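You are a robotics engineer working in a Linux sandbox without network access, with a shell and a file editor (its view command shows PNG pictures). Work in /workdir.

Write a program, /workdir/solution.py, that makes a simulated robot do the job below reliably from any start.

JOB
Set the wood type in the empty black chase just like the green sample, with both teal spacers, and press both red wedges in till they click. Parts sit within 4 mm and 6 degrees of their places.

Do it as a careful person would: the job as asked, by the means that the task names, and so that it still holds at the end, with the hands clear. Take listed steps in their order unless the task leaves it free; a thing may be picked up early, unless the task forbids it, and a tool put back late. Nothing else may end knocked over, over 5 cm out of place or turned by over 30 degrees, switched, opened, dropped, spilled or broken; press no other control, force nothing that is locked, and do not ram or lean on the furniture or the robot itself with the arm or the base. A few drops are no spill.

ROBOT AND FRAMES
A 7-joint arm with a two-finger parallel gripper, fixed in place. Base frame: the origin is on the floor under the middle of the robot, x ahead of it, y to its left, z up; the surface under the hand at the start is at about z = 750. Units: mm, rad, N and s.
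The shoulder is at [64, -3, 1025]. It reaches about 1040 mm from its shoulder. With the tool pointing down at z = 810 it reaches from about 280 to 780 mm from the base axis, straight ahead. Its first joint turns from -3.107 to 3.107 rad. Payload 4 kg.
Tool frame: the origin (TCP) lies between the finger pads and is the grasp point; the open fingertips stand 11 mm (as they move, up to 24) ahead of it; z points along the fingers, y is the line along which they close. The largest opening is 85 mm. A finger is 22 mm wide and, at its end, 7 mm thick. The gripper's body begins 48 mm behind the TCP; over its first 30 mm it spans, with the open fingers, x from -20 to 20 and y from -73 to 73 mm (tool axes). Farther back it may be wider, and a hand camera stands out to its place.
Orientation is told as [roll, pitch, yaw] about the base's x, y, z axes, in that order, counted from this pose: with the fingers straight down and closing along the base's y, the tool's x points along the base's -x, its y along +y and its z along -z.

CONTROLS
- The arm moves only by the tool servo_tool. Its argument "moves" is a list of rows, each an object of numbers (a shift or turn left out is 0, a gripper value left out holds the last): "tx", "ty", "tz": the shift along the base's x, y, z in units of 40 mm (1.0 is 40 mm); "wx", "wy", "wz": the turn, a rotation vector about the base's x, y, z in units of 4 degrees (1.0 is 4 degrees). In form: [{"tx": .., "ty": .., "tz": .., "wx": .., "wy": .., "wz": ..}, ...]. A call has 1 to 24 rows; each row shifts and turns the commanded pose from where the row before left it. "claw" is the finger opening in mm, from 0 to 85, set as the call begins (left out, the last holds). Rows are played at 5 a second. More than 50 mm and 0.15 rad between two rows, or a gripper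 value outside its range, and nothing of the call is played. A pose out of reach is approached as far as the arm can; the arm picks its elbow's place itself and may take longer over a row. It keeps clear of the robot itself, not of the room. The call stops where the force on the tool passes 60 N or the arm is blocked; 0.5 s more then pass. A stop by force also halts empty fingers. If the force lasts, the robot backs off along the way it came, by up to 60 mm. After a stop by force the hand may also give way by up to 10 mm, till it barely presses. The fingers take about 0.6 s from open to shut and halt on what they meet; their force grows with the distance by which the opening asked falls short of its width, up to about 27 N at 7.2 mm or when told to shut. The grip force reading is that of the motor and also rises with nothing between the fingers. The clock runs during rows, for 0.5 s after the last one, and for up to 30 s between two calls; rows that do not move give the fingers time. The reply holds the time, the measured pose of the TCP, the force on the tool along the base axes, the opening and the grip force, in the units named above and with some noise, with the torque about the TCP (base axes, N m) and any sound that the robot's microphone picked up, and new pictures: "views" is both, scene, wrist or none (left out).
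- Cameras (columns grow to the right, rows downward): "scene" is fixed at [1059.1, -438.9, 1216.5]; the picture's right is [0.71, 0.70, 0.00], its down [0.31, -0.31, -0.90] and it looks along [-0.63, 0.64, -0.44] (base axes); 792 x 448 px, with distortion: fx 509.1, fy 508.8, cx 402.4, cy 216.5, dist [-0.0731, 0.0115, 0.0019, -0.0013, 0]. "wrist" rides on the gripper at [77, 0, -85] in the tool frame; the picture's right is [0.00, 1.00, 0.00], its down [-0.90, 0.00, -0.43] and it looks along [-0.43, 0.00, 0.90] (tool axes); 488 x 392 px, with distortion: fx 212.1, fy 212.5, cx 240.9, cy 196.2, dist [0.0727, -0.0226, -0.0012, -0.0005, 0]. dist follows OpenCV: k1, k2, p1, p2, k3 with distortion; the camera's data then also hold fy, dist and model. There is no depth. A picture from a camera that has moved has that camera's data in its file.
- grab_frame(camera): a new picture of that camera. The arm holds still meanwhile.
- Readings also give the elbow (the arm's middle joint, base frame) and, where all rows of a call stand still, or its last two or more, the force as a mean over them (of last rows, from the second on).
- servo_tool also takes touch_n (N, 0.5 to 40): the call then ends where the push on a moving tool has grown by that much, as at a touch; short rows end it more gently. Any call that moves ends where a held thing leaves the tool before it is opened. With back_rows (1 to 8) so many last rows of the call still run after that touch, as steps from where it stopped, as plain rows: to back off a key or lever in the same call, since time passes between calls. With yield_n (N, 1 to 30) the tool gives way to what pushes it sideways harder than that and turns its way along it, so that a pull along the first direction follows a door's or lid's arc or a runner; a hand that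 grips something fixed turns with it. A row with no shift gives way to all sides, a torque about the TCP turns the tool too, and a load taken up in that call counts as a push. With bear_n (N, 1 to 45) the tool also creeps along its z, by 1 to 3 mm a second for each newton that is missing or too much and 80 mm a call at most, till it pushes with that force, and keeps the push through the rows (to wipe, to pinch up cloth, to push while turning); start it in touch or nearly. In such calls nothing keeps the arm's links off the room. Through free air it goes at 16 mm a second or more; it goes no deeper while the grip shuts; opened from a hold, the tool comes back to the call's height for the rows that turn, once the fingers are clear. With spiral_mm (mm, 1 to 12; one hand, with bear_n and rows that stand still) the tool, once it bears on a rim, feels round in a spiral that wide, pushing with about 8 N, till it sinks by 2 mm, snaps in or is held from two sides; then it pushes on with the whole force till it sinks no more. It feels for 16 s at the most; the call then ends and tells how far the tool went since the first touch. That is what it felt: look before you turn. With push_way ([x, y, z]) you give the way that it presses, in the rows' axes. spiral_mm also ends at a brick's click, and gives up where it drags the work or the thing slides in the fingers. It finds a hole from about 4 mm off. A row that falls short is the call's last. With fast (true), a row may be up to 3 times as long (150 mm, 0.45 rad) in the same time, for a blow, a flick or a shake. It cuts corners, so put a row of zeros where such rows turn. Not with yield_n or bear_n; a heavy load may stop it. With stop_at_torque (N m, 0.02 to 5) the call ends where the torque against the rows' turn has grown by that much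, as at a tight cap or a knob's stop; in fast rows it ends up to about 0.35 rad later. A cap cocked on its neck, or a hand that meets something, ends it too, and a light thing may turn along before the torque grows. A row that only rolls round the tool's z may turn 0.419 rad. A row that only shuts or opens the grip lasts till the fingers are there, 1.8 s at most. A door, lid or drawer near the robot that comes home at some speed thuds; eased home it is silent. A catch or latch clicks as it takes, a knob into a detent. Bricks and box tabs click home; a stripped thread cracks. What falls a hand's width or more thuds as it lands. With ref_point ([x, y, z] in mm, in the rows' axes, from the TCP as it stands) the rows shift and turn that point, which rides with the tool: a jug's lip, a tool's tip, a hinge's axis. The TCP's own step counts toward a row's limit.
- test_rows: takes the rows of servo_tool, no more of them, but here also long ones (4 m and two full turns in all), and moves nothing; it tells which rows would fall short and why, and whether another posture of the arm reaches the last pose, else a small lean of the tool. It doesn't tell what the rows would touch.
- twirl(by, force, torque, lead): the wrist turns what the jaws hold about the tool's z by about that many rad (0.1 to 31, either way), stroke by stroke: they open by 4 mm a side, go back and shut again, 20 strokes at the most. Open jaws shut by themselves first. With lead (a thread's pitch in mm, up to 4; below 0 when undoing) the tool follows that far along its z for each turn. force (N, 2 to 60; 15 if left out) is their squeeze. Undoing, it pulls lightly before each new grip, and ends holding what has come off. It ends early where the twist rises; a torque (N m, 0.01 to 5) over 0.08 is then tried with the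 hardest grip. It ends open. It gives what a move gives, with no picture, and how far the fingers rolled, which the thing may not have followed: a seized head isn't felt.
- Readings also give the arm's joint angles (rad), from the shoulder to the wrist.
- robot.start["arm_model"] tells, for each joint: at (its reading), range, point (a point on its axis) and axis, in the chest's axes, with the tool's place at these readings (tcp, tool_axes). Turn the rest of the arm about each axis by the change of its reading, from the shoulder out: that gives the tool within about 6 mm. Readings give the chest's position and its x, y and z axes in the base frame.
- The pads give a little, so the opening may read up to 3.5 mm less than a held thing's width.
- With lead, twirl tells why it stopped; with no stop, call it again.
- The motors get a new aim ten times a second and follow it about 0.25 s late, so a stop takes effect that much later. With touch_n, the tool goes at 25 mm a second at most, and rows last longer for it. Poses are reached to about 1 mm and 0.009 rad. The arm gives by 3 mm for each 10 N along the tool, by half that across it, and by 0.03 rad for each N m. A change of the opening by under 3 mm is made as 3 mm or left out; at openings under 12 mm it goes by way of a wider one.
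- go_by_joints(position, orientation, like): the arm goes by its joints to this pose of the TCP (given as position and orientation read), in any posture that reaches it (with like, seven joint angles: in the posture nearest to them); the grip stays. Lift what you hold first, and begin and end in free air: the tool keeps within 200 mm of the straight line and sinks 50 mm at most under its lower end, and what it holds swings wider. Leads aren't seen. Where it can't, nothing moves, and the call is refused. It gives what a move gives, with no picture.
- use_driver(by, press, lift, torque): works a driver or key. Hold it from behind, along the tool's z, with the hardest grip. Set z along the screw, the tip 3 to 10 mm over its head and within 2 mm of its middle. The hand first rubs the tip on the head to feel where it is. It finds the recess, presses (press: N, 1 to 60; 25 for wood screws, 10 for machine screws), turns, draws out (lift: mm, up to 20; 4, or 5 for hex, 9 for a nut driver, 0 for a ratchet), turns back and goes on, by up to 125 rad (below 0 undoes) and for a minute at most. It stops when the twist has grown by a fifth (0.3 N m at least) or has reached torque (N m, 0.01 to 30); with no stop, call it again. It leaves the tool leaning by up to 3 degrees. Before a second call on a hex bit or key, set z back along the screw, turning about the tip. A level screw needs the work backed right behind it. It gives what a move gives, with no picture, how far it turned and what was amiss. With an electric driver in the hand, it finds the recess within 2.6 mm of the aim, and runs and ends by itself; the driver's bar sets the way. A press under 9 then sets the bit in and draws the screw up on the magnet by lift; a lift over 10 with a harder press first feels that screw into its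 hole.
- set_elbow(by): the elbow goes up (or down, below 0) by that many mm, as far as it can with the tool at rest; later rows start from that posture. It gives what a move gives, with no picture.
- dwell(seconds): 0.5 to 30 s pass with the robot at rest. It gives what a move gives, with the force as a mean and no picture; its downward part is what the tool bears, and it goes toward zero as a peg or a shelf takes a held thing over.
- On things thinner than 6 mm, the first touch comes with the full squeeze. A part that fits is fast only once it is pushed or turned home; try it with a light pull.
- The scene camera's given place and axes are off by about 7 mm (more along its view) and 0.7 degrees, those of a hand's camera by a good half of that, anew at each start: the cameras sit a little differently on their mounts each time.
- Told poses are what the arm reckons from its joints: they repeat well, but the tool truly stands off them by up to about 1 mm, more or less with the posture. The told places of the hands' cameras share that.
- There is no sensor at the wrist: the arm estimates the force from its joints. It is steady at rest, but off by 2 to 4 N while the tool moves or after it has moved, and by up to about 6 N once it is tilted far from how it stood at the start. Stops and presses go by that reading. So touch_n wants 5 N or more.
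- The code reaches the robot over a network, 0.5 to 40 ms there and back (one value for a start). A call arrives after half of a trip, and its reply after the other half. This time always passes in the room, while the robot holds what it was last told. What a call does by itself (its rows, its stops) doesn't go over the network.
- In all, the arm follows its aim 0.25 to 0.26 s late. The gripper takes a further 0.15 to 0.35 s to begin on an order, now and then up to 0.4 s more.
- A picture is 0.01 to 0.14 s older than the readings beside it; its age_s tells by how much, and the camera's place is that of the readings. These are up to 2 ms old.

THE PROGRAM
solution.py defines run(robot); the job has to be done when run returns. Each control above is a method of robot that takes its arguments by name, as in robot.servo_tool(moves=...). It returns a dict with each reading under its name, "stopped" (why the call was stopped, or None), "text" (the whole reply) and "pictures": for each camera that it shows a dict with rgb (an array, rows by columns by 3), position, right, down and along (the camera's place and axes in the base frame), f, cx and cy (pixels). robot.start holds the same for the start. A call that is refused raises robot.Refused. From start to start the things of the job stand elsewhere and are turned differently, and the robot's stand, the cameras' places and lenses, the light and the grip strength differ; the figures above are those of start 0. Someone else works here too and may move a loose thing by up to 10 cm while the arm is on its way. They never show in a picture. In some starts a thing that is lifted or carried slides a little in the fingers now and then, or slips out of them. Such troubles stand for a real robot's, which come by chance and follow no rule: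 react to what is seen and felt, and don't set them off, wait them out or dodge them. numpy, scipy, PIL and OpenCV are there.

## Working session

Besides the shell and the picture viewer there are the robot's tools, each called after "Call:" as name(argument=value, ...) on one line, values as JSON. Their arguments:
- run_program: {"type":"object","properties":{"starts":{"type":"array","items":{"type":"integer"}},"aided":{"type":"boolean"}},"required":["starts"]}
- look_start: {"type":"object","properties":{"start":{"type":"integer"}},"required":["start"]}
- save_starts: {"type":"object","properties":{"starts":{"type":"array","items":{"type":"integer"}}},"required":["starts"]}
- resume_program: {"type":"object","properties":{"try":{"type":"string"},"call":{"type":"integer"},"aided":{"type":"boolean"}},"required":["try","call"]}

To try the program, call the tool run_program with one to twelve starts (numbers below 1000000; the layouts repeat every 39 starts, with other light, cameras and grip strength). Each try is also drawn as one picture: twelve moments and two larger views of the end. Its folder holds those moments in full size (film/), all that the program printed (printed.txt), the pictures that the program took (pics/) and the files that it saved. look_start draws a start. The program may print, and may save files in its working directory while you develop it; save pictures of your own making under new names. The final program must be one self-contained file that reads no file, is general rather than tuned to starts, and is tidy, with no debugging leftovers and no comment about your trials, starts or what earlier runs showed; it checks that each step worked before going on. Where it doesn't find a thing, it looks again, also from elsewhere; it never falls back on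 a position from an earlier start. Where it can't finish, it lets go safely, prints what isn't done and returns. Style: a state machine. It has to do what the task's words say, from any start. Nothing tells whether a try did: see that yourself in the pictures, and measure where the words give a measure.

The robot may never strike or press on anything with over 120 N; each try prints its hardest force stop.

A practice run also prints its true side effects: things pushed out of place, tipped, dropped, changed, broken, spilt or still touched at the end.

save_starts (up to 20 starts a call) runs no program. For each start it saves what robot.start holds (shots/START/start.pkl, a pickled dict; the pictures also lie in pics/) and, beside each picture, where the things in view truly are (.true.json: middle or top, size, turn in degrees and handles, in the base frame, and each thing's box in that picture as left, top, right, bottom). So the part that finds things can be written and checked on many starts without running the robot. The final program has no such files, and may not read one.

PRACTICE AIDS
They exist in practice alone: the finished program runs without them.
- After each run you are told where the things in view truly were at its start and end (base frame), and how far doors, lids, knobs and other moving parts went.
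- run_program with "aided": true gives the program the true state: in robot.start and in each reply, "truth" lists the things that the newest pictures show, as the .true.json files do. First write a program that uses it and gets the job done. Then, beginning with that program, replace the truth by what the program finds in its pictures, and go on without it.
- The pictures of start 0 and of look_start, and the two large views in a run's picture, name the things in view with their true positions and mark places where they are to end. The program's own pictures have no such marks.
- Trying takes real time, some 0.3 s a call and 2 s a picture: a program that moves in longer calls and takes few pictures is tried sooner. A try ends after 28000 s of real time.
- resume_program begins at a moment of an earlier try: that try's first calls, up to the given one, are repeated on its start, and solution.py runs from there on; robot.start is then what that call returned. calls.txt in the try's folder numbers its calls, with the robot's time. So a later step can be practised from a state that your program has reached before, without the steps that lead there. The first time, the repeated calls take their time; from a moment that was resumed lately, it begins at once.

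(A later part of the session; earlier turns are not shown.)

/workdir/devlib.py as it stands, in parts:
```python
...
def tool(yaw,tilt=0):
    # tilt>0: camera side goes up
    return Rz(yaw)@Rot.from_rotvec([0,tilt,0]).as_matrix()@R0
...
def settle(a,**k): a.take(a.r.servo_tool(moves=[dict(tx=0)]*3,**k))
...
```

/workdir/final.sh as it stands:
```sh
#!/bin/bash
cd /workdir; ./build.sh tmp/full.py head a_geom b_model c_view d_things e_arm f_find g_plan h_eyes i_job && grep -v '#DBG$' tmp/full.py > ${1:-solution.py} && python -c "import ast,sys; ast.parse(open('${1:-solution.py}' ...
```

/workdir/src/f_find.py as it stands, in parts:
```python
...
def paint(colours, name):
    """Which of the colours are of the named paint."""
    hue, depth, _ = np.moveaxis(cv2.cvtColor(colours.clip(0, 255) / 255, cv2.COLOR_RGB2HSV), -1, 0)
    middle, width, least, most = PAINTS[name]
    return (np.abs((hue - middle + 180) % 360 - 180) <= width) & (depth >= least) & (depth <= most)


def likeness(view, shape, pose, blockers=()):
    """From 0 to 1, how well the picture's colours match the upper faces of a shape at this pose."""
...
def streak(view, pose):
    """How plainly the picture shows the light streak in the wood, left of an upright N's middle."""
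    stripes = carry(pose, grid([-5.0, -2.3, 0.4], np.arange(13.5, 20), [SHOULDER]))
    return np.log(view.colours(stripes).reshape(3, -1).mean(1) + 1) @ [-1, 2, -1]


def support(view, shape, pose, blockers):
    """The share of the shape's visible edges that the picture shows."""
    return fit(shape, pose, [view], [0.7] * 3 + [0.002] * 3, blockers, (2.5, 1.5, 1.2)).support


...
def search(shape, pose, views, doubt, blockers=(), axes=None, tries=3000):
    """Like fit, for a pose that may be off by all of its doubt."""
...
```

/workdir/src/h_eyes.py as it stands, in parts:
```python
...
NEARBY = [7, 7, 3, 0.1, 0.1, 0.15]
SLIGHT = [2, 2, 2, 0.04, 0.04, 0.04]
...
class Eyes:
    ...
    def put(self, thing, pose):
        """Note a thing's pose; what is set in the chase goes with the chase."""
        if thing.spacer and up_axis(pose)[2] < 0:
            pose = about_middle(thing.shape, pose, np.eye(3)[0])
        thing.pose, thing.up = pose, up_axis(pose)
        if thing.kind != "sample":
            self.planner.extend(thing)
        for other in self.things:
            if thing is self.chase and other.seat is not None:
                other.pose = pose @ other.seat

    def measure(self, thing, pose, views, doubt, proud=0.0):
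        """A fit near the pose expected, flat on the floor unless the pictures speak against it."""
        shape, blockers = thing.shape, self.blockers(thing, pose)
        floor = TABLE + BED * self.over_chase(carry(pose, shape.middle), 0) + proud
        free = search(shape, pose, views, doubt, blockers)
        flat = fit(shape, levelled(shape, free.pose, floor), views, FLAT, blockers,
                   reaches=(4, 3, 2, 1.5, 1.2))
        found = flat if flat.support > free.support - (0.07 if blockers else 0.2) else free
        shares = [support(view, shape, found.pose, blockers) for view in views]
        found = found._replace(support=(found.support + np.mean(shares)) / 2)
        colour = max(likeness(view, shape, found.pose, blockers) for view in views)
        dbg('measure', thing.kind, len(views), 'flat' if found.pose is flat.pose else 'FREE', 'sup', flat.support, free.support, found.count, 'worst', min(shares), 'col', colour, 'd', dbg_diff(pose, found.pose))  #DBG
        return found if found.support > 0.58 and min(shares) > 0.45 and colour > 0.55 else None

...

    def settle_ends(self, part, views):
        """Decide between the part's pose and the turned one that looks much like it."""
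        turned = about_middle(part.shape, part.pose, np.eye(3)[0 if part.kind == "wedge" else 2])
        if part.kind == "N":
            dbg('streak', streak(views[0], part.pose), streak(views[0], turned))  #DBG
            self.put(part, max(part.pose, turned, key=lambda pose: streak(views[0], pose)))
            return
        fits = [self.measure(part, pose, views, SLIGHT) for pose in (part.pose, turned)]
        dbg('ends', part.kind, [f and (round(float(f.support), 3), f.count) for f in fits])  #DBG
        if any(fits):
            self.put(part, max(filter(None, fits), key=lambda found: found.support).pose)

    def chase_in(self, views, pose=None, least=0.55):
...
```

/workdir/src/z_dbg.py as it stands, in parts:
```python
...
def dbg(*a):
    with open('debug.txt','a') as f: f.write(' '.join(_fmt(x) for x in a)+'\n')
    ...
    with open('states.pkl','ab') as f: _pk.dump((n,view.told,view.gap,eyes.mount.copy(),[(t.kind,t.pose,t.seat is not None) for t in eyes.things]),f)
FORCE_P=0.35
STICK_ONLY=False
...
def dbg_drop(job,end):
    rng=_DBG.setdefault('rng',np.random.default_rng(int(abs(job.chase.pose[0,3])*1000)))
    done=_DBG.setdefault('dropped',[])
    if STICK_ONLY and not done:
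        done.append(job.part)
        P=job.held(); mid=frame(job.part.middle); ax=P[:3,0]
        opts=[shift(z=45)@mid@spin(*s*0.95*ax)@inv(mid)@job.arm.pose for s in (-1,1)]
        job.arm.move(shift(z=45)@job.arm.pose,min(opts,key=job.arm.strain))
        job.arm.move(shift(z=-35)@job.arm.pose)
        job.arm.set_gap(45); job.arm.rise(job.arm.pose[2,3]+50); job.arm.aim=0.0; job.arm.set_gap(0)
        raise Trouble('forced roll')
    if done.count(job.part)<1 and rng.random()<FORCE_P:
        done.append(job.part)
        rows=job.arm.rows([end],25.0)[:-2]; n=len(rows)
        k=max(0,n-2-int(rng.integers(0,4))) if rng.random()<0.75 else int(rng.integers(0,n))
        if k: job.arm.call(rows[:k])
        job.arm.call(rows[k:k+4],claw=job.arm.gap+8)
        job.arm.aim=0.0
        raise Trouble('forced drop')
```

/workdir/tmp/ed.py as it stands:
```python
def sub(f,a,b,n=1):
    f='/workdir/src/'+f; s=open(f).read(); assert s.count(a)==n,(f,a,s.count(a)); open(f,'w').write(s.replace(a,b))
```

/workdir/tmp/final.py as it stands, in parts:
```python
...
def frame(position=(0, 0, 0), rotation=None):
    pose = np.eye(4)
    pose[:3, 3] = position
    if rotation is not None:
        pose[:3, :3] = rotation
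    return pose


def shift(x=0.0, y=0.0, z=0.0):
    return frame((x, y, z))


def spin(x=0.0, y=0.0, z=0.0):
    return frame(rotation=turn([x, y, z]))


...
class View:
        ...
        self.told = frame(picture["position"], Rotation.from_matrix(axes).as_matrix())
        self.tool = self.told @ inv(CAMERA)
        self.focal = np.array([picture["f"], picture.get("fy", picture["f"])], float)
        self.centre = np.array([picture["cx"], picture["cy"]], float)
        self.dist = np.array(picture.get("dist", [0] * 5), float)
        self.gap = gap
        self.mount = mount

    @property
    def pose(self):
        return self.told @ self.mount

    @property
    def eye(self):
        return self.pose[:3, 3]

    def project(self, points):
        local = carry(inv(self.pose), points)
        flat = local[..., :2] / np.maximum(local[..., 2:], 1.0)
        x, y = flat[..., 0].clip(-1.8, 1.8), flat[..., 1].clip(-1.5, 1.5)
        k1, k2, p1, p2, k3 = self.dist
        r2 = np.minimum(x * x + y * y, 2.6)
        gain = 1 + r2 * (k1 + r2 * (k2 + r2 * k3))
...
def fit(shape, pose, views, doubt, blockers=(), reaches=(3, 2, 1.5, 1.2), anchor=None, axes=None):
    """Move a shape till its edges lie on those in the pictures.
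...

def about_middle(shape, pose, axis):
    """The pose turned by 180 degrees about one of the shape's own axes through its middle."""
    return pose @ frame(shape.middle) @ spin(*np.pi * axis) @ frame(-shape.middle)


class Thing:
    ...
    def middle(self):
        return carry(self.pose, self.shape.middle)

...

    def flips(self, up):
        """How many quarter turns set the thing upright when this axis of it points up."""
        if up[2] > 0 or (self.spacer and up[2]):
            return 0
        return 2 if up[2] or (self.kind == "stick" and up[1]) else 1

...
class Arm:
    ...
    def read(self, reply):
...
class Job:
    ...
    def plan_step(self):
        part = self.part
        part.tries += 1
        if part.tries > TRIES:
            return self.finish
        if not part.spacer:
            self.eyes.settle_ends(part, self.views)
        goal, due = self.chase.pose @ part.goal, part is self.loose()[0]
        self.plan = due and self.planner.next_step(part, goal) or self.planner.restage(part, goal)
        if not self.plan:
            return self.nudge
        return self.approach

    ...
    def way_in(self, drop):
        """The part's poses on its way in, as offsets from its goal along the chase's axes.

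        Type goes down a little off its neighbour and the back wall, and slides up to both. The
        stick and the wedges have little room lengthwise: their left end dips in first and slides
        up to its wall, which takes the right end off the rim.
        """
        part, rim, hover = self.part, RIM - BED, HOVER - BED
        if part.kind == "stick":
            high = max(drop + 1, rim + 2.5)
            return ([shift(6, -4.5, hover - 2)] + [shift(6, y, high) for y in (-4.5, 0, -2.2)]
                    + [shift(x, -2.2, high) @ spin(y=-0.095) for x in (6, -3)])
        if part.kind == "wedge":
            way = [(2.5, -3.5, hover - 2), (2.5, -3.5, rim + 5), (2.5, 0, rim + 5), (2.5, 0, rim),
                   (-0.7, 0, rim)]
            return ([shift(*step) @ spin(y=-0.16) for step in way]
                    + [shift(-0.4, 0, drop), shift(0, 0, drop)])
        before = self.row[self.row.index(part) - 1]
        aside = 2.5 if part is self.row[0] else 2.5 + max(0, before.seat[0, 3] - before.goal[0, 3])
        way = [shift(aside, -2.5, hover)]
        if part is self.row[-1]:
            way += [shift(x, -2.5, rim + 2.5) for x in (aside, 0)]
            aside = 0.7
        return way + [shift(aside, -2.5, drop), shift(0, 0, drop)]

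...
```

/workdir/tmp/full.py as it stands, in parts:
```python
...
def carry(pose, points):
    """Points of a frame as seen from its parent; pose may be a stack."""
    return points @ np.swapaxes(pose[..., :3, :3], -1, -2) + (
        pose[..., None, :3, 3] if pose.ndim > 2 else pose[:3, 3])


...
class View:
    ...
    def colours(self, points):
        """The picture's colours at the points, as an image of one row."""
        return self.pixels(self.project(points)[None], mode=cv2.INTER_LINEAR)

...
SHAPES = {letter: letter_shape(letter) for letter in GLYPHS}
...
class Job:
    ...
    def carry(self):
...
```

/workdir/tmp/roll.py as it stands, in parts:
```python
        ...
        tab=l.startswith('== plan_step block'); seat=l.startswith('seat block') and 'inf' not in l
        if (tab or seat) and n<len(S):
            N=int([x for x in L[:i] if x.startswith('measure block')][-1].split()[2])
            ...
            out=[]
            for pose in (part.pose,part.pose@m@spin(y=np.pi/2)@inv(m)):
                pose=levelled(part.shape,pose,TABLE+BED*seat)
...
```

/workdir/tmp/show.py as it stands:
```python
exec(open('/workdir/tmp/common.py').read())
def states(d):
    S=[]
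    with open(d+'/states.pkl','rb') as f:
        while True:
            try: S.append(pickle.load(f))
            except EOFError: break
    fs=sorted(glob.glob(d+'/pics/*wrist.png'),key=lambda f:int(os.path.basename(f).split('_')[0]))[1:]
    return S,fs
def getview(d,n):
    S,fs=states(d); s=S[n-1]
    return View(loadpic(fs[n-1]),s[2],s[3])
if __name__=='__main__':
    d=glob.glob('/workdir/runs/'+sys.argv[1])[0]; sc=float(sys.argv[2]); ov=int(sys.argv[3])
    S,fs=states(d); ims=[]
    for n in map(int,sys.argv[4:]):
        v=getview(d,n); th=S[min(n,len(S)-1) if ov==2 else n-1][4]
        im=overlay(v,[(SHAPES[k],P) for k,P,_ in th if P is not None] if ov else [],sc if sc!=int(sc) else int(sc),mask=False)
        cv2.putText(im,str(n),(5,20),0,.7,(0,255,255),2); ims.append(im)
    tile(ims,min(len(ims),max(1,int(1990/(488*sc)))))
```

```bash
cd /workdir && ls runs/025_start140 tmp/*.py; tail -3 runs/025_start140/printed.txt | cut -c1-300; python - <<'EOF'
exec(open('/workdir/tmp/ed.py').read())
sub('f_find.py','''def support(view, shape, pose, blockers):
    """The share of the shape's visible edges that the picture shows."""
    return fit(shape, pose, [view], [0.7] * 3 + [0.002] * 3, blockers, (2.5, 1.5, 1.2)).support
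''','''def supports(views, shape, pose, blockers):
    """For each view that has the shape in sight, the share of its visible edges that it shows."""
    fits = [fit(shape, pose, [view], [0.7] * 3 + [0.002] * 3, blockers, (2.5, 1.5, 1.2))
            for view in views]
    return [found.support for found in fits if found.count > 10] or [0.0]
''')
sub('h_eyes.py','shares = [support(view, shape, found.pose, blockers) for view in views]','shares = supports(views, shape, found.pose, blockers)')
sub('d_things.py','''def about_middle(shape, pose, axis):
    """The pose turned by 180 degrees about one of the shape's own axes through its middle."""
    return pose @ frame(shape.middle) @ spin(*np.pi * axis) @ frame(-shape.middle)
''','''def about_middle(shape, pose, **angles):
    """The pose turned about the shape's own axes through its middle."""
    return pose @ frame(shape.middle) @ spin(**angles) @ frame(-shape.middle)
''')
sub('d_things.py','''    def flips(self, up):''','''    @property
    def double(self):
        """The turned pose in which the thing looks much the same."""
        angles = {"wedge": {"x": np.pi}, "stick": {"x": np.pi / 2}, "block": {"y": np.pi / 2}}
        return about_middle(self.shape, self.pose, **angles.get(self.kind, {"z": np.pi}))

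    def flips(self, up):''')
sub('h_eyes.py','about_middle(thing.shape, pose, np.eye(3)[0])','about_middle(thing.shape, pose, x=np.pi)')
sub('h_eyes.py','''    def settle_ends(self, part, views):
        """Decide between the part's pose and the turned one that looks much like it."""
        turned = about_middle(part.shape, part.pose, np.eye(3)[0 if part.kind == "wedge" else 2])
        if part.kind == "N":
            dbg('streak', streak(views[0], part.pose), streak(views[0], turned))  #DBG
            self.put(part, max(part.pose, turned, key=lambda pose: streak(views[0], pose)))
            return
        fits = [self.measure(part, pose, views, SLIGHT) for pose in (part.pose, turned)]
''','''    def settle(self, part, views):
        """Decide between the part's pose and its double."""
        poses = part.pose, part.double
        if part.kind == "N":
            dbg('streak', [round(streak(views[0], pose), 2) for pose in poses])  #DBG
            self.put(part, max(poses, key=lambda pose: streak(views[0], pose)))
            return
        fits = [self.measure(part, pose, views, SLIGHT) for pose in poses]
''')
sub('i_job.py','''        if not part.spacer:
            self.eyes.settle_ends(part, self.views)
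''','''        self.eyes.settle(part, self.views)
''')
sub('i_job.py','''            way += [shift(x, -2.5, rim + 2.5) for x in (aside, 0)]
            aside = 0.7
''','''            closer = 1.2 * self.fumbles         # after it has landed on the far rim
            way += [shift(x, -2.5, rim + 2.5) for x in (aside, -closer)]
            aside = 0.7 - closer
''')
EOF
./mk.sh; grep -n "support(" src/*.py; ./final.sh tmp/final.py; awk 'length>100' tmp/final.py
```

```text
tmp/bundle.py
tmp/cal.py
tmp/cal2.py
tmp/caltest.py
tmp/chasefit.py
tmp/chasefit2.py
tmp/common.py
tmp/crop.py
tmp/dev.py
tmp/dims.py
tmp/ed.py
tmp/ends.py
tmp/final.py
tmp/full.py
tmp/gam.py
tmp/glyphs.py
tmp/glyphs2.py
tmp/green.py
tmp/grid.py
tmp/health.py
tmp/hues.py
tmp/hunt1.py
tmp/hunt2.py
tmp/inh.py
tmp/inh2.py
tmp/inh3.py
tmp/inh4.py
tmp/inh5.py
tmp/inh6.py
tmp/lay.py
tmp/letters.py
tmp/looktest.py
tmp/mont.py
tmp/nasym.py
tmp/ng2.py
tmp/ng3.py
tmp/ng4.py
tmp/ng5.py
tmp/ngrain.py
tmp/plantest.py
tmp/rect.py
tmp/roll.py
tmp/scanrep.py
tmp/scantest.py
tmp/show.py
tmp/slips.py
tmp/t.py
tmp/t1.py
tmp/t2.py
tmp/t3.py
tmp/t3b.py
tmp/t4.py
tmp/ver.py
tmp/ver2.py
tmp/w1.py
tmp/wedge.py

runs/025_start140:
calls.txt
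debug.txt
film
film.png
holds.pkl
pics
printed.txt
solution.py
states.pkl
insert: the block met something on its way in
carry: forced drop
Done.
```

```bash
cd /workdir && python - <<'EOF'
exec(open('/workdir/tmp/ed.py').read())
sub('h_eyes.py','''        if any(fits):
            self.put(part, max(filter(None, fits), key=lambda found: found.support).pose)
''','''        worths = np.array([found.support if found else -1.0 for found in fits])
        worths[0] += 0.08 * part.spacer         # a spacer is seldom mistaken for its double
        if any(fits):
            self.put(part, fits[worths.argmax()].pose)
''')
sub('z_dbg.py',"rng.random()<FORCE_P:","rng.random()<FORCE_P*(9 if job.part.spacer else 1):")
sub('z_dbg.py',"FORCE_P=0.35","FORCE_P=0.2")
sub('z_dbg.py',"rng.random()<0.75 else","rng.random()<(0.4 if job.part.spacer else 0.75) else")
EOF
./mk.sh; sed -e "s/block/stick/g; s/spin(y=np.pi\/2)/spin(x=np.pi\/2)/; s/(tab or seat)/tab/" tmp/roll.py > tmp/roll2.py
(OMP_NUM_THREADS=1 python tmp/roll2.py '025*' > tmp/r1.txt & OMP_NUM_THREADS=1 python tmp/roll2.py '024*' > tmp/r2.txt; wait); cat tmp/r1.txt tmp/r2.txt; python tmp/health.py '025*' | cut -c1-170 | head -50
```

```text
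025_start135 T1:1.00/0.60
025_start136 T1:1.00/0.79 T4:0.99/0.00
025_start137 T1:1.00/0.83
025_start138 T1:1.00/0.71
025_start139 T1:1.00/0.72 T4:0.93/0.00 T1:1.00/0.93 T1:0.94/0.85 T1:1.00/0.86
025_start140 T1:1.00/0.63
025_start141 T1:0.98/0.70
025_start142 T1:1.00/0.82
024_start123 T1:1.00/0.85
024_start124 T1:1.00/0.73
024_start125 T1:0.95/0.60
024_start126 T1:1.00/0.61
024_start127 T1:1.00/0.80
024_start128 T1:0.99/0.77
024_start129 T1:1.00/0.85
024_start130 T1:0.99/0.76
024_start131 T1:1.00/0.78
024_start132 T1:1.00/0.75
024_start133 T1:1.00/0.76
024_start134 T1:1.00/0.89
025_start135 cpu 207 surv 1 seek:S seek:G seek:G
025_start136 cpu 357 surv 1 seek:S ends:S[0.835, 0.817] seek:S seek:E ends:E[0.785, 0.774] ends:E[0.901, 0.882] seek:G seek:G ver:block(0.55,0.56,1.00) seek:block seek:st
025_start137 cpu 263 surv 1 seek:S seek:G seek:block seek:wedge seek:wedge rev:wedge(0.65,0.64,1.00) rev:wedge(0.59,0.57,1.00) rev:wedge(0.62,0.65,1.00)
025_start138 cpu 277 surv 1 seek:N seek:G rev:G(0.00,0.00,0.00) rev:block(0.00,0.00,0.00) seek:wedge seek:wedge seek:wedge
025_start139 cpu 420 surv 1 seek:N seek:E seek:R ends:R[0.678, 0.678] app:R(0.54,0.50,1.00) seek:R ends:R[0.868, 0.868] seek:A off:A(6.62) seek:stick seek:stick seek:wedg
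025_start140 cpu 314 surv 2 seek:N seek:N seek:E seek:D seek:D ends:D[0.783, 0.783] seek:block ver:block(0.61,0.62,1.00)
025_start141 cpu 328 surv 1 seek:E seek:E ends:E[0.918, 0.918] ends:E[0.912, 0.892] seek:R ends:R[0.827, 0.808] app:G(0.54,0.19,1.00) seek:G seek:G seek:block rev:S(0.00,
025_start142 cpu 271 surv 1 seek:E seek:D seek:A ends:A[0.974, 0.974] ends:A[0.932, 0.932] ends:A[0.878, 0.878] seek:wedge
```

Call:
run_program(starts=[143,144,145,146,147,148,149,150])

```text
start 143: the program ran to its end; ended at 1224 s after 549 calls; force stops 0; side effects: none; picture: runs/026_start143/film.png
truly, at the start (base frame, mm): black chase middle [458.0, 214.0, 758.0], turned 130.0 degrees; letter d block middle [287.0, 488.0, 762.0], turned -77.0 degrees; letter g block middle [114.0, 447.0, 762.0], turned -79.0 degrees; letter s block middle [296.0, 215.0, 762.0], turned -135.0 degrees; letter a block middle [213.0, 564.0, 762.0], turned -57.0 degrees; letter n block middle [220.0, 349.0, 762.0], turned -52.0 degrees; letter e block middle [230.0, 445.0, 762.0], turned 34.0 degrees; letter r block middle [410.0, 390.0, 762.0], turned -60.0 degrees; spacing block middle [365.0, 149.0, 760.0], turned 150.0 degrees; spacing stick middle [622.0, 43.0, 760.0], turned -134.0 degrees; red wedge middle [576.0, 73.0, 756.0], turned -112.0 degrees; red wedge middle [411.0, 109.0, 756.0], turned -25.0 degrees; wooden paste brush middle [487.0, 431.0, 758.0], turned -43.0 degrees; bone folder middle [360.0, 573.0, 756.0], turned -37.0 degrees; left table drawer middle [302.0, 444.0, 658.0], slid to 0.0 (shut 0.0, open 320.0); paste dish middle [488.0, 545.0, 762.0], turned -45.0 degrees
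truly, at the end (base frame, mm): black chase middle [458.0, 214.0, 758.0], turned 130.0 degrees; letter d block middle [458.0, 192.0, 767.0], turned 130.0 degrees; letter g block middle [403.0, 259.0, 767.0], turned 130.0 degrees; letter s block middle [507.0, 133.0, 767.0], turned 130.0 degrees; letter a block middle [422.0, 235.0, 767.0], turned 130.0 degrees; letter n block middle [490.0, 154.0, 767.0], turned 130.0 degrees; letter e block middle [474.0, 174.0, 767.0], turned 130.0 degrees; letter r block middle [441.0, 213.0, 767.0], turned 130.0 degrees; spacing block middle [387.0, 278.0, 765.0], turned -50.0 degrees; spacing stick middle [469.0, 223.0, 765.0], turned -50.0 degrees; red wedge middle [515.0, 190.0, 767.0], turned 130.0 degrees; red wedge middle [445.0, 274.0, 767.0], turned -50.0 degrees; wooden paste brush middle [487.0, 431.0, 758.0], turned -43.0 degrees; red flat brush middle [653.0, 286.0, 758.0], turned -41.0 degrees; left table drawer middle [302.0, 444.0, 658.0], slid to 0.0 (shut 0.0, open 320.0); grey cover board middle [597.0, 456.0, 754.0], turned -42.0 degrees
truly, parts that move: left table drawer slides from 0 (shut) to 320 (open) mm: 0 at the start, 0 to 0 on the way, 0 at the end; wide green page turns from 156 (shut) to 15 (open) degrees: 15 at the start, 15 to 15 on the way, 15 at the end; narrow green page turns from 159 (shut) to 18 (open) degrees: 159 at the start, 159 to 159 on the way, 159 at the end; green fold-out flap turns from 0 (shut) to 180 (open) degrees: 0 at the start, 0 to 0 on the way, 0 at the end
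insert: the R lies badly in the jaws
insert: the R lies badly in the jaws
carry: forced drop
carry: forced drop
carry: forced drop
Done.

start 144: the program ran to its end; ended at 1107 s after 467 calls; force stops 0; side effects: none; picture: runs/026_start144/film.png
truly, at the start (base frame, mm): black chase middle [619.0, 99.0, 758.0], turned -44.0 degrees; letter d block middle [392.0, 151.0, 762.0], turned 10.0 degrees; letter g block middle [484.0, 357.0, 763.0], turned -166.0 degrees; letter s block middle [326.0, 451.0, 762.0], turned 80.0 degrees; letter a block middle [454.0, 236.0, 762.0], turned -63.0 degrees; letter n block middle [296.0, 306.0, 762.0], turned 173.0 degrees; letter e block middle [252.0, 413.0, 762.0], turned 175.0 degrees; letter r block middle [232.0, 256.0, 762.0], turned 111.0 degrees; spacing block middle [525.0, 5.0, 760.0], turned -100.0 degrees; spacing stick middle [701.0, -161.0, 760.0], turned -23.0 degrees; red wedge middle [589.0, -54.0, 756.0], turned -67.0 degrees; red wedge middle [781.0, 73.0, 756.0], turned 125.0 degrees; blue glued book block middle [136.0, 504.0, 786.0], turned 48.0 degrees; rust glued book block middle [134.0, 502.0, 762.0], turned 45.0 degrees; rubber stamp middle [290.0, 566.0, 789.0], turned -45.0 degrees; index card middle [201.0, 626.0, 750.0], turned -45.0 degrees
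truly, at the end (base frame, mm): black chase middle [619.0, 99.0, 758.0], turned -44.0 degrees; letter d block middle [617.0, 120.0, 767.0], turned -44.0 degrees; letter g block middle [484.0, 357.0, 763.0], turned -166.0 degrees; letter s block middle [561.0, 173.0, 767.0], turned -44.0 degrees; letter a block middle [454.0, 236.0, 762.0], turned -63.0 degrees; letter n block middle [581.0, 155.0, 767.0], turned -44.0 degrees; letter e block middle [599.0, 136.0, 767.0], turned -44.0 degrees; letter r block middle [232.0, 256.0, 762.0], turned 111.0 degrees; spacing block middle [525.0, 5.0, 760.0], turned -100.0 degrees; spacing stick middle [701.0, -161.0, 760.0], turned -23.0 degrees; red wedge middle [589.0, -54.0, 756.0], turned -67.0 degrees; red wedge middle [781.0, 73.0, 756.0], turned 125.0 degrees; red flat brush middle [760.0, 180.0, 758.0], turned -41.0 degrees; wooden paste brush middle [594.0, 325.0, 758.0], turned -43.0 degrees; cream cover board middle [824.0, 240.0, 754.0], turned -42.0 degrees; grey cover board middle [703.0, 350.0, 754.0], turned -42.0 degrees
truly, parts that move: right table drawer slides from 0 (shut) to 320 (open) mm: 0 at the start, 0 to 0 on the way, 0 at the end; left table drawer slides from 0 (shut) to 320 (open) mm: 0 at the start, 0 to 0 on the way, 0 at the end; wide green page turns from 156 (shut) to 15 (open) degrees: 15 at the start, 15 to 15 on the way, 15 at the end; magenta doily page turns from 155 (shut) to 13 (open) degrees: 13.3 at the start, 13.3 to 13.3 on the way, 13.3 at the end; title page turns from 154 (shut) to 12 (open) degrees: 11.5 at the start, 11.5 to 11.5 on the way, 11.5 at the end; journal front cover turns from 90 (shut) to 0 (open) degrees: 88.7 at the start, 88.7 to 88.7 on the way, 88.7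 at the end; cream journal page turns from 89 (shut) to 5 (open) degrees: 88.9 at the start, 88.9 to 88.9 on the way, 88.9 at the end; lilac journal page turns from 89 (shut) to 7 (open) degrees: 89.2 at the start, 89.2 to 89.2 on the way, 89.2 at the end
carry: forced drop
grip: the jaws did not get the N
carry: the arm did not get there (stopped in row 17: the held thing left the tool; the commanded pose is now the measured one)
seek: the arm did not get there (None)
seek: the arm did not get there (None)
seek: the arm did not get there (None)
seek: the arm did not get there (None)
seek: the arm did not get there (None)
seek: the arm did not get there (None)
seek: the arm did not get there (None)
seek: the arm did not get there (None)
seek: the arm did not get there (None)
seek: the arm did not get there (None)
seek: the arm did not get there (None)
seek: the arm did not get there (None)
seek: the arm did not get there (None)
seek: the arm did not get there (None)
seek: the arm did not get there (None)
seek: the arm did not get there (None)
seek: the arm did not get there (None)
seek: the arm did not get there (None)
seek: the arm did not get there (None)
seek: the arm did not get there (None)
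Not done: set the R, set the A, set the G, set the block, set the stick, set the wedge, set the wedge, press a wedge home, press a wedge home.

start 145: the program ran to its end; ended at 1170 s after 505 calls; force stops 0; side effects: none; picture: runs/026_start145/film.png
truly, at the start (base frame, mm): black chase middle [377.0, 476.0, 758.0], turned -46.0 degrees; letter d block middle [110.0, 755.0, 762.0], turned -60.0 degrees; letter g block middle [129.0, 588.0, 762.0], turned -133.0 degrees; letter s block middle [443.0, 536.0, 762.0], turned 30.0 degrees; letter a block middle [221.0, 593.0, 762.0], turned -44.0 degrees; letter n block middle [174.0, 525.0, 762.0], turned 142.0 degrees; letter e block middle [239.0, 455.0, 762.0], turned 42.0 degrees; letter r block middle [400.0, 296.0, 762.0], turned 39.0 degrees; spacing block middle [530.0, 481.0, 760.0], turned -125.0 degrees; spacing stick middle [621.0, 365.0, 760.0], turned -47.0 degrees; red wedge middle [546.0, 222.0, 756.0], turned 127.0 degrees; red wedge middle [511.0, 159.0, 756.0], turned -44.0 degrees; red flat brush middle [583.0, 498.0, 758.0], turned -41.0 degrees
truly, at the end (base frame, mm): black chase middle [377.0, 476.0, 758.0], turned -46.0 degrees; letter d block middle [376.0, 498.0, 767.0], turned -46.0 degrees; letter g block middle [435.0, 435.0, 767.0], turned -46.0 degrees; letter s block middle [323.0, 554.0, 767.0], turned -46.0 degrees; letter a block middle [414.0, 457.0, 767.0], turned -46.0 degrees; letter n block middle [341.0, 534.0, 767.0], turned -46.0 degrees; letter e block middle [359.0, 515.0, 767.0], turned -46.0 degrees; letter r block middle [394.0, 478.0, 767.0], turned -46.0 degrees; spacing block middle [451.0, 418.0, 765.0], turned 134.0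 degrees; spacing stick middle [367.0, 466.0, 765.0], turned 134.0 degrees; red wedge middle [319.0, 497.0, 767.0], turned -46.0 degrees; red wedge middle [394.0, 417.0, 767.0], turned -46.0 degrees; wooden paste brush middle [417.0, 643.0, 758.0], turned -43.0 degrees; red flat brush middle [583.0, 498.0, 758.0], turned -41.0 degrees; grey cover board middle [527.0, 668.0, 754.0], turned -42.0 degrees; cream cover board middle [647.0, 558.0, 754.0], turned -42.0 degrees
truly, parts that move: punch lever turns from 0 (shut) to 13 (open) degrees: -0 at the start, -0 to -0 on the way, -0 at the end; right table drawer slides from 0 (shut) to 320 (open) mm: 0 at the start, 0 to 0 on the way, 0 at the end; left table drawer slides from 0 (shut) to 320 (open) mm: 0 at the start, 0 to 0 on the way, 0 at the end
grip: the jaws did not get the R
carry: forced drop
carry: forced drop
carry: forced drop
Done.

start 146: the program ran to its end; ended at 1649 s after 722 calls; force stops 0; side effects: none; picture: runs/026_start146/film.png
truly, at the start (base frame, mm): black chase middle [558.0, 195.0, 758.0], turned -45.0 degrees; letter d block middle [229.0, 401.0, 762.0], turned 30.0 degrees; letter g block middle [191.0, 461.0, 762.0], turned 121.0 degrees; letter s block middle [216.0, 271.0, 762.0], turned 36.0 degrees; letter a block middle [463.0, 128.0, 762.0], turned 28.0 degrees; letter n block middle [329.0, 422.0, 762.0], turned 59.0 degrees; letter e block middle [354.0, 283.0, 762.0], turned -160.0 degrees; letter r block middle [320.0, 230.0, 762.0], turned 39.0 degrees; spacing block middle [558.0, 42.0, 760.0], turned 80.0 degrees; spacing stick middle [699.0, -140.0, 760.0], turned -30.0 degrees; red wedge middle [651.0, 4.0, 756.0], turned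 -153.0 degrees; red wedge middle [562.0, -36.0, 756.0], turned 63.0 degrees; bone folder middle [431.0, 502.0, 756.0], turned -37.0 degrees; wooden paste brush middle [558.0, 360.0, 758.0], turned -43.0 degrees; paste dish middle [559.0, 474.0, 762.0], turned -45.0 degrees; rubber stamp middle [255.0, 601.0, 789.0], turned -45.0 degrees
truly, at the end (base frame, mm): black chase middle [558.0, 195.0, 758.0], turned -45.0 degrees; letter d block middle [557.0, 217.0, 767.0], turned -45.0 degrees; letter g block middle [618.0, 156.0, 767.0], turned -45.0 degrees; letter s block middle [502.0, 271.0, 767.0], turned -45.0 degrees; letter a block middle [596.0, 177.0, 767.0], turned -45.0 degrees; letter n block middle [521.0, 252.0, 767.0], turned -45.0 degrees; letter e block middle [539.0, 234.0, 767.0], turned -45.0 degrees; letter r block middle [576.0, 198.0, 767.0], turned -45.0 degrees; spacing block middle [634.0, 139.0, 765.0], turned 135.0 degrees; spacing stick middle [549.0, 185.0, 765.0], turned 135.0 degrees; red wedge middle [500.0, 214.0, 767.0], turned 135.0 degrees; red wedge middle [577.0, 136.0, 767.0], turned -46.0 degrees; wooden paste brush middle [558.0, 360.0, 758.0], turned -43.0 degrees; grey cover board middle [668.0, 385.0, 754.0], turned -42.0 degrees; red flat brush middle [724.0, 215.0, 758.0], turned -41.0 degrees; cream cover board middle [788.0, 275.0, 754.0], turned -42.0 degrees
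truly, parts that move: right table drawer slides from 0 (shut) to 320 (open) mm: 0 at the start, 0 to 0 on the way, 0 at the end; rust orange flap turns from 0 (shut) to 180 (open) degrees: 0 at the start, 0 to 0 on the way, 0 at the end; wide green page turns from 156 (shut) to 15 (open) degrees: 15 at the start, 15 to 15 on the way, 15 at the end; magenta doily page turns from 155 (shut) to 13 (open) degrees: 13.3 at the start, 13.3 to 13.3 on the way, 13.3 at the end; title page turns from 154 (shut) to 12 (open) degrees: 11.5 at the start, 11.5 to 11.5 on the way, 11.5 at the end; journal front cover turns from 90 (shut) to 0 (open) degrees: 88.7 at the start, 88.7 to 88.7 on the way, 88.7 at the end; cream journal page turns from 89 (shut) to 5 (open) degrees: 88.9 at the start, 88.9 to 88.9 on the way, 88.9 at the end; lilac journal page turns from 89 (shut) to 7 (open) degrees: 89.2 at the start, 89.2 to 89.2 on the way, 89.2 at the end
carry: forced drop
carry: forced drop
carry: forced drop
carry: forced drop
carry: forced drop
carry: forced drop
carry: forced drop
Done.

start 147: the program ran to its end; ended at 1781 s after 740 calls; force stops 0; side effects: none; picture: runs/026_start147/film.png
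truly, at the start (base frame, mm): black chase middle [562.0, 270.0, 758.0], turned -43.0 degrees; letter d block middle [331.0, 573.0, 762.0], turned -5.0 degrees; letter g block middle [588.0, 367.0, 762.0], turned -131.0 degrees; letter s block middle [319.0, 325.0, 762.0], turned -106.0 degrees; letter a block middle [271.0, 414.0, 762.0], turned 22.0 degrees; letter n block middle [466.0, 457.0, 762.0], turned -133.0 degrees; letter e block middle [402.0, 374.0, 762.0], turned 133.0 degrees; letter r block middle [500.0, 156.0, 762.0], turned 122.0 degrees; spacing block middle [578.0, 80.0, 760.0], turned -16.0 degrees; spacing stick middle [699.0, -25.0, 760.0], turned 159.0 degrees; red wedge middle [794.0, 90.0, 756.0], turned 90.0 degrees; red wedge middle [714.0, 120.0, 756.0], turned -177.0 degrees; wooden paste brush middle [594.0, 467.0, 758.0], turned -43.0 degrees; bone folder middle [466.0, 609.0, 756.0], turned -37.0 degrees
truly, at the end (base frame, mm): black chase middle [562.0, 270.0, 758.0], turned -43.0 degrees; letter d block middle [559.0, 292.0, 767.0], turned -43.0 degrees; letter g block middle [623.0, 233.0, 767.0], turned -43.0 degrees; letter s block middle [503.0, 344.0, 767.0], turned -43.0 degrees; letter a block middle [600.0, 254.0, 767.0], turned -43.0 degrees; letter n block middle [523.0, 326.0, 767.0], turned -43.0 degrees; letter e block middle [542.0, 308.0, 767.0], turned -43.0 degrees; letter r block middle [579.0, 274.0, 767.0], turned -43.0 degrees; spacing block middle [640.0, 217.0, 765.0], turned -43.0 degrees; spacing stick middle [553.0, 260.0, 765.0], turned -43.0 degrees; red wedge middle [583.0, 212.0, 767.0], turned -44.0 degrees; red wedge middle [502.0, 287.0, 767.0], turned -43.0 degrees; red flat brush middle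 [760.0, 321.0, 758.0], turned -41.0 degrees; wooden paste brush middle [594.0, 467.0, 758.0], turned -43.0 degrees; cream cover board middle [824.0, 381.0, 754.0], turned -42.0 degrees; grey cover board middle [704.0, 491.0, 754.0], turned -42.0 degrees
carry: forced drop
grip: the jaws did not get the A
carry: the arm did not get there (stopped in row 6: the held thing left the tool; the commanded pose is now the measured one)
carry: forced drop
carry: forced drop
carry: forced drop
carry: forced drop
carry: the stick did not come up (stopped in row 6: the held thing left the tool; the commanded pose is now the measured one)
carry: forced drop
Done.

start 148: the program ran to its end; ended at 1360 s after 597 calls; force stops 0; side effects: none; picture: runs/026_start148/film.png
truly, at the start (base frame, mm): black chase middle [643.0, 137.0, 758.0], turned -48.0 degrees; letter d block middle [388.0, 457.0, 762.0], turned 149.0 degrees; letter g block middle [364.0, 192.0, 762.0], turned 75.0 degrees; letter s block middle [713.0, 205.0, 762.0], turned 3.0 degrees; letter a block middle [494.0, 339.0, 762.0], turned -161.0 degrees; letter n block middle [420.0, 247.0, 762.0], turned -6.0 degrees; letter e block middle [455.0, 137.0, 762.0], turned 26.0 degrees; letter r block middle [478.0, 441.0, 764.0], turned 7.0 degrees; spacing block middle [638.0, -48.0, 760.0], turned -161.0 degrees; spacing stick middle [797.0, -157.0, 760.0], turned 130.0 degrees; red wedge middle [543.0, 48.0, 756.0], turned 45.0 degrees; red wedge middle [795.0, 137.0, 756.0], turned 104.0 degrees
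truly, at the end (base frame, mm): black chase middle [643.0, 137.0, 758.0], turned -48.0 degrees; letter d block middle [642.0, 159.0, 767.0], turned -48.0 degrees; letter g block middle [700.0, 95.0, 767.0], turned -48.0 degrees; letter s block middle [591.0, 216.0, 767.0], turned -48.0 degrees; letter a block middle [680.0, 118.0, 767.0], turned -48.0 degrees; letter n block middle [609.0, 196.0, 767.0], turned -48.0 degrees; letter e block middle [626.0, 177.0, 767.0], turned -48.0 degrees; letter r block middle [660.0, 139.0, 767.0], turned -48.0 degrees; spacing block middle [716.0, 77.0, 765.0], turned 132.0 degrees; spacing stick middle [633.0, 128.0, 765.0], turned 132.0 degrees; red wedge middle [585.0, 159.0, 767.0], turned -47.0 degrees; red wedge middle [659.0, 78.0, 767.0], turned -48.0 degrees; red flat brush middle [795.0, 215.0, 758.0], turned -41.0 degrees; wooden paste brush middle [629.0, 360.0, 758.0], turned -43.0 degrees; cream cover board middle [859.0, 275.0, 754.0], turned -42.0 degrees; grey cover board middle [739.0, 385.0, 754.0], turned -42.0 degrees
truly, parts that move: punch lever turns from 0 (shut) to 13 (open) degrees: -0 at the start, -0 to -0 on the way, -0 at the end; wide green page turns from 156 (shut) to 15 (open) degrees: 15 at the start, 15 to 15 on the way, 15 at the end; magenta doily page turns from 155 (shut) to 13 (open) degrees: 13.3 at the start, 13.3 to 13.3 on the way, 13.3 at the end; title page turns from 154 (shut) to 12 (open) degrees: 11.5 at the start, 11.5 to 11.5 on the way, 11.5 at the end; journal front cover turns from 90 (shut) to 0 (open) degrees: 88.7 at the start, 88.7 to 88.7 on the way, 88.7 at the end; cream journal page turns from 89 (shut) to 5 (open) degrees: 88.9 at the start, 88.9 to 88.9 on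 the way, 88.9 at the end
carry: the arm did not get there (stopped in row 11: the held thing left the tool; the commanded pose is now the measured one)
carry: forced drop
carry: the arm did not get there (stopped in row 17: the held thing left the tool; the commanded pose is now the measured one)
carry: the stick did not come up (stopped in row 5: the held thing left the tool; the commanded pose is now the measured one)
carry: forced drop
carry: forced drop
carry: forced drop
carry: the arm did not get there (stopped in row 6: the held thing left the tool; the commanded pose is now the measured one)
Done.

start 149: the program ran to its end; ended at 1320 s after 559 calls; force stops 0; side effects: none; picture: runs/026_start149/film.png
truly, at the start (base frame, mm): black chase middle [553.0, 171.0, 758.0], turned -45.0 degrees; letter d block middle [395.0, 286.0, 762.0], turned 90.0 degrees; letter g block middle [469.0, 116.0, 762.0], turned -5.0 degrees; letter s block middle [546.0, 303.0, 762.0], turned 136.0 degrees; letter a block middle [344.0, 499.0, 763.0], turned -89.0 degrees; letter n block middle [348.0, 346.0, 762.0], turned 131.0 degrees; letter e block middle [277.0, 305.0, 762.0], turned -169.0 degrees; letter r block middle [342.0, 169.0, 762.0], turned 92.0 degrees; spacing block middle [733.0, 32.0, 760.0], turned 136.0 degrees; spacing stick middle [593.0, -66.0, 760.0], turned 122.0 degrees; red wedge middle [666.0, 43.0, 756.0], turned 73.0 degrees; red wedge middle [630.0, 210.0, 756.0], turned -59.0 degrees; bone folder middle [440.0, 500.0, 756.0], turned -36.0 degrees; wooden paste brush middle [570.0, 360.0, 758.0], turned -42.0 degrees; paste dish middle [568.0, 473.0, 762.0], turned -44.0 degrees; rubber stamp middle [254.0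, 601.0, 789.0], turned -45.0 degrees
truly, at the end (base frame, mm): black chase middle [553.0, 171.0, 758.0], turned -45.0 degrees; letter d block middle [551.0, 193.0, 767.0], turned -45.0 degrees; letter g block middle [613.0, 132.0, 767.0], turned -45.0 degrees; letter s block middle [497.0, 247.0, 767.0], turned -45.0 degrees; letter a block middle [591.0, 153.0, 767.0], turned -45.0 degrees; letter n block middle [516.0, 228.0, 767.0], turned -45.0 degrees; letter e block middle [534.0, 210.0, 767.0], turned -45.0 degrees; letter r block middle [570.0, 174.0, 767.0], turned -45.0 degrees; spacing block middle [631.0, 114.0, 765.0], turned -45.0 degrees; spacing stick middle [543.0, 161.0, 765.0], turned 135.0 degrees; red wedge middle [572.0, 113.0, 767.0], turned -45.0 degrees; red wedge middle [494.0, 190.0, 767.0], turned -45.0 degrees; wooden paste brush middle [570.0, 360.0, 758.0], turned -42.0 degrees; red flat brush middle [737.0, 217.0, 758.0], turned -40.0 degrees; grey cover board middle [679.0, 386.0, 754.0], turned -41.0 degrees; cream cover board middle [801.0, 277.0, 754.0], turned -41.0 degrees
truly, parts that move: wide green page turns from 156 (shut) to 15 (open) degrees: 15 at the start, 15 to 15 on the way, 15 at the end; magenta doily page turns from 155 (shut) to 13 (open) degrees: 13.3 at the start, 13.3 to 13.3 on the way, 13.3 at the end; journal front cover turns from 90 (shut) to 0 (open) degrees: 88.7 at the start, 88.7 to 88.7 on the way, 88.7 at the end; cream journal page turns from 89 (shut) to 5 (open) degrees: 88.9 at the start, 88.9 to 88.9 on the way, 88.9 at the end; lilac journal page turns from 89 (shut) to 7 (open) degrees: 89.2 at the start, 89.2 to 89.2 on the way, 89.2 at the end; journal back cover turns from 90 (shut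) to 180 (open) degrees: 89.7 at the start, 89.7 to 89.7 on the way, 89.7 at the end; punch lever turns from 0 (shut) to 13 (open) degrees: -0 at the start, -0 to -0 on the way, -0 at the end
carry: forced drop
carry: forced drop
carry: forced drop
carry: forced drop
carry: forced drop
carry: forced drop
Done.

start 150: the program ran to its end; ended at 1107 s after 499 calls; force stops 0; side effects: none; picture: runs/026_start150/film.png
truly, at the start (base frame, mm): black chase middle [608.0, 264.0, 758.0], turned -47.0 degrees; letter d block middle [408.0, 361.0, 762.0], turned 148.0 degrees; letter g block middle [445.0, 427.0, 762.0], turned 156.0 degrees; letter s block middle [509.0, 167.0, 762.0], turned -145.0 degrees; letter a block middle [406.0, 583.0, 764.0], turned 148.0 degrees; letter n block middle [587.0, 117.0, 762.0], turned 171.0 degrees; letter e block middle [486.0, 386.0, 762.0], turned -81.0 degrees; letter r block middle [306.0, 462.0, 762.0], turned -86.0 degrees; spacing block middle [775.0, 37.0, 760.0], turned 64.0 degrees; spacing stick middle [685.0, -1.0, 760.0], turned -40.0 degrees; red wedge middle [738.0, 125.0, 756.0], turned 48.0 degrees; red wedge middle [813.0, 100.0, 756.0], turned 88.0 degrees
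truly, at the end (base frame, mm): black chase middle [608.0, 264.0, 758.0], turned -47.0 degrees; letter d block middle [607.0, 286.0, 767.0], turned -47.0 degrees; letter g block middle [666.0, 222.0, 767.0], turned -47.0 degrees; letter s block middle [554.0, 342.0, 767.0], turned -47.0 degrees; letter a block middle [645.0, 245.0, 767.0], turned -47.0 degrees; letter n block middle [573.0, 323.0, 767.0], turned -47.0 degrees; letter e block middle [590.0, 304.0, 767.0], turned -47.0 degrees; letter r block middle [625.0, 266.0, 767.0], turned -47.0 degrees; spacing block middle [683.0, 204.0, 765.0], turned 133.0 degrees; spacing stick middle [598.0, 255.0, 765.0], turned -47.0 degrees; red wedge middle [550.0, 286.0, 767.0], turned 133.0 degrees; red wedge middle [624.0, 205.0, 767.0], turned -47.0 degrees; red flat brush middle [795.0, 286.0, 758.0], turned -41.0 degrees; wooden paste brush middle [629.0, 431.0, 758.0], turned -43.0 degrees; cream cover board middle [859.0, 346.0, 754.0], turned -42.0 degrees; grey cover board middle [739.0, 456.0, 754.0], turned -42.0 degrees
truly, parts that move: punch lever turns from 0 (shut) to 13 (open) degrees: -0 at the start, -0 to -0 on the way, -0 at the end
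carry: forced drop
carry: forced drop
Done.
```

```bash
cd /workdir && awk '/== locate R/{f=1} f' runs/026_start144/debug.txt | grep -v "^leg\|^measure [SNED]\|^seat [A-Z]" | sed 's/ cpu.*//' | cut -c1-150 | head -40; python - <<'EOF'
import re
L=open('/workdir/runs/026_start144/calls.txt').read().split('\n')
print(len(L)); print(L[-3][:700])
EOF
awk '/== locate R/{f=1} f' runs/026_start143/debug.txt | grep -v "^leg\|^measure [SNED]\|^seat [A-Z]" | sed 's/ cpu.*//' | cut -c1-150 | head -24
```

```text
== locate R
snap 102
measure R 1 flat sup 1.00 1.00 211 worst 1.00 col 0.28 d [0.1 -1.1 -0.1 0.0 -0.0 -0.3]
== seek R
snap 103
snap 104
look back 125
TROUBLE the arm did not get there (None) 
== recover R
snap 105
chase 0.98 439 [-0.3 -0.2 -0.6 -0.3 -0.0 -0.0]
== seek R
snap 106
snap 107
look back 125
TROUBLE the arm did not get there (None) 
== recover R
snap 108
chase 0.98 437 [0.2 -0.0 0.2 -0.0 0.0 0.0]
== seek R
snap 109
snap 110
look back 125
TROUBLE the arm did not get there (None) 
== recover R
snap 111
chase 0.98 437 [-0.3 0.0 0.1 0.0 -0.0 0.0]
== seek R
snap 112
snap 113
look back 125
TROUBLE the arm did not get there (None) 
== recover R
snap 114
chase 0.98 437 [0.3 -0.2 -0.1 -0.0 -0.0 -0.0]
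== seek R
snap 115
snap 116
look back 125
TROUBLE the arm did not get there (None) 
468
466 1106.6 s servo_tool
== locate R
snap 55
measure R 1 flat sup 0.99 0.99 211 worst 0.99 col 1.00 d [0.3 -0.5 -0.0 -0.0 -0.0 0.2]
== plan_step R
measure R 1 flat sup 0.99 0.99 211 worst 0.99 col 1.00 d [-0.0 0.0 -0.0 -0.0 0.0 0.0]
measure R 1 flat sup 0.67 0.60 211 worst 0.67 col 0.04 d [1.8 0.1 0.0 -0.0 -0.0 0.0]
ends R [(0.986, 211), None]
plan 0.08 True 58.00 [1.5 0.0 34.0 0.0 0.0 0.0] [441.0 213.7 755.4 -0.1 0.0 129.8]
== approach R
snap 56
measure R 2 flat sup 0.96 0.96 476 worst 0.96 col 1.00 d [-0.1 -0.2 -0.1 0.0 0.0 -0.0]
== grip R
grip 42.10 [0.5 1.2 0.1 -0.0 -0.1 0.0] [0.1 0.3 -1.9]
== carry R
carry at 40.26 4.05
== inspect R
snap 57
in_hand R 0.86 1.00 265 [-2.9 -1.2 0.7 0.2 -0.2 0.1]
chase 0.96 285 [0.1 -0.2 -0.1 -0.0 -0.0 0.0]
== insert R
drop 9.12
TROUBLE the R lies badly in the jaws 
== recover R
== carry R
```

```bash
cd /workdir && python tmp/show.py 026_start144 1.3 0 102 103 104; python - <<'EOF'
exec(open('/workdir/tmp/show.py').read().split("if __name__")[0])
d='/workdir/runs/026_start144'; S,fs=states(d)
for n in (102,103,104):
    v=getview(d,n); P=[p for k,p,_ in S[n-1][4] if k=='R'][0]; sh=SHAPES['R']
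    P=search(sh,P,[v],NEARBY).pose
    print(n,v.tool[:3,3],likeness(v,sh,P))
    for name,normal,pts in sh.swatches[:2]:
        c=v.colours(carry(P,pts)); print('  ',name,np.median(c[0],0),paint(c,name).mean())
EOF
ls runs/026_start144/film | head -20
```

```text
102 [176.042 277.925 844.601] 0.2916666666666667
   ink [ 75.188  88.43  103.15 ] 1.0
   wood [194.429 190.973 164.434] 0.2916666666666667
103 [177.546 277.891 873.891] 0.125
   ink [ 75.824  88.82  103.324] 1.0
   wood [193.492 189.043 164.037] 0.125
104 [252.606 297.703 883.229] 1.0
   ink [52.63  60.535 70.498] 1.0
   wood [156.125 147.094 108.836] 1.0
00_0s.png
01_25s.png
02_54s.png
03_117s.png
04_178s.png
05_226s.png
06_334s.png
07_444s.png
08_562s.png
09_736s.png
10_909s.png
11_1107s.png
```

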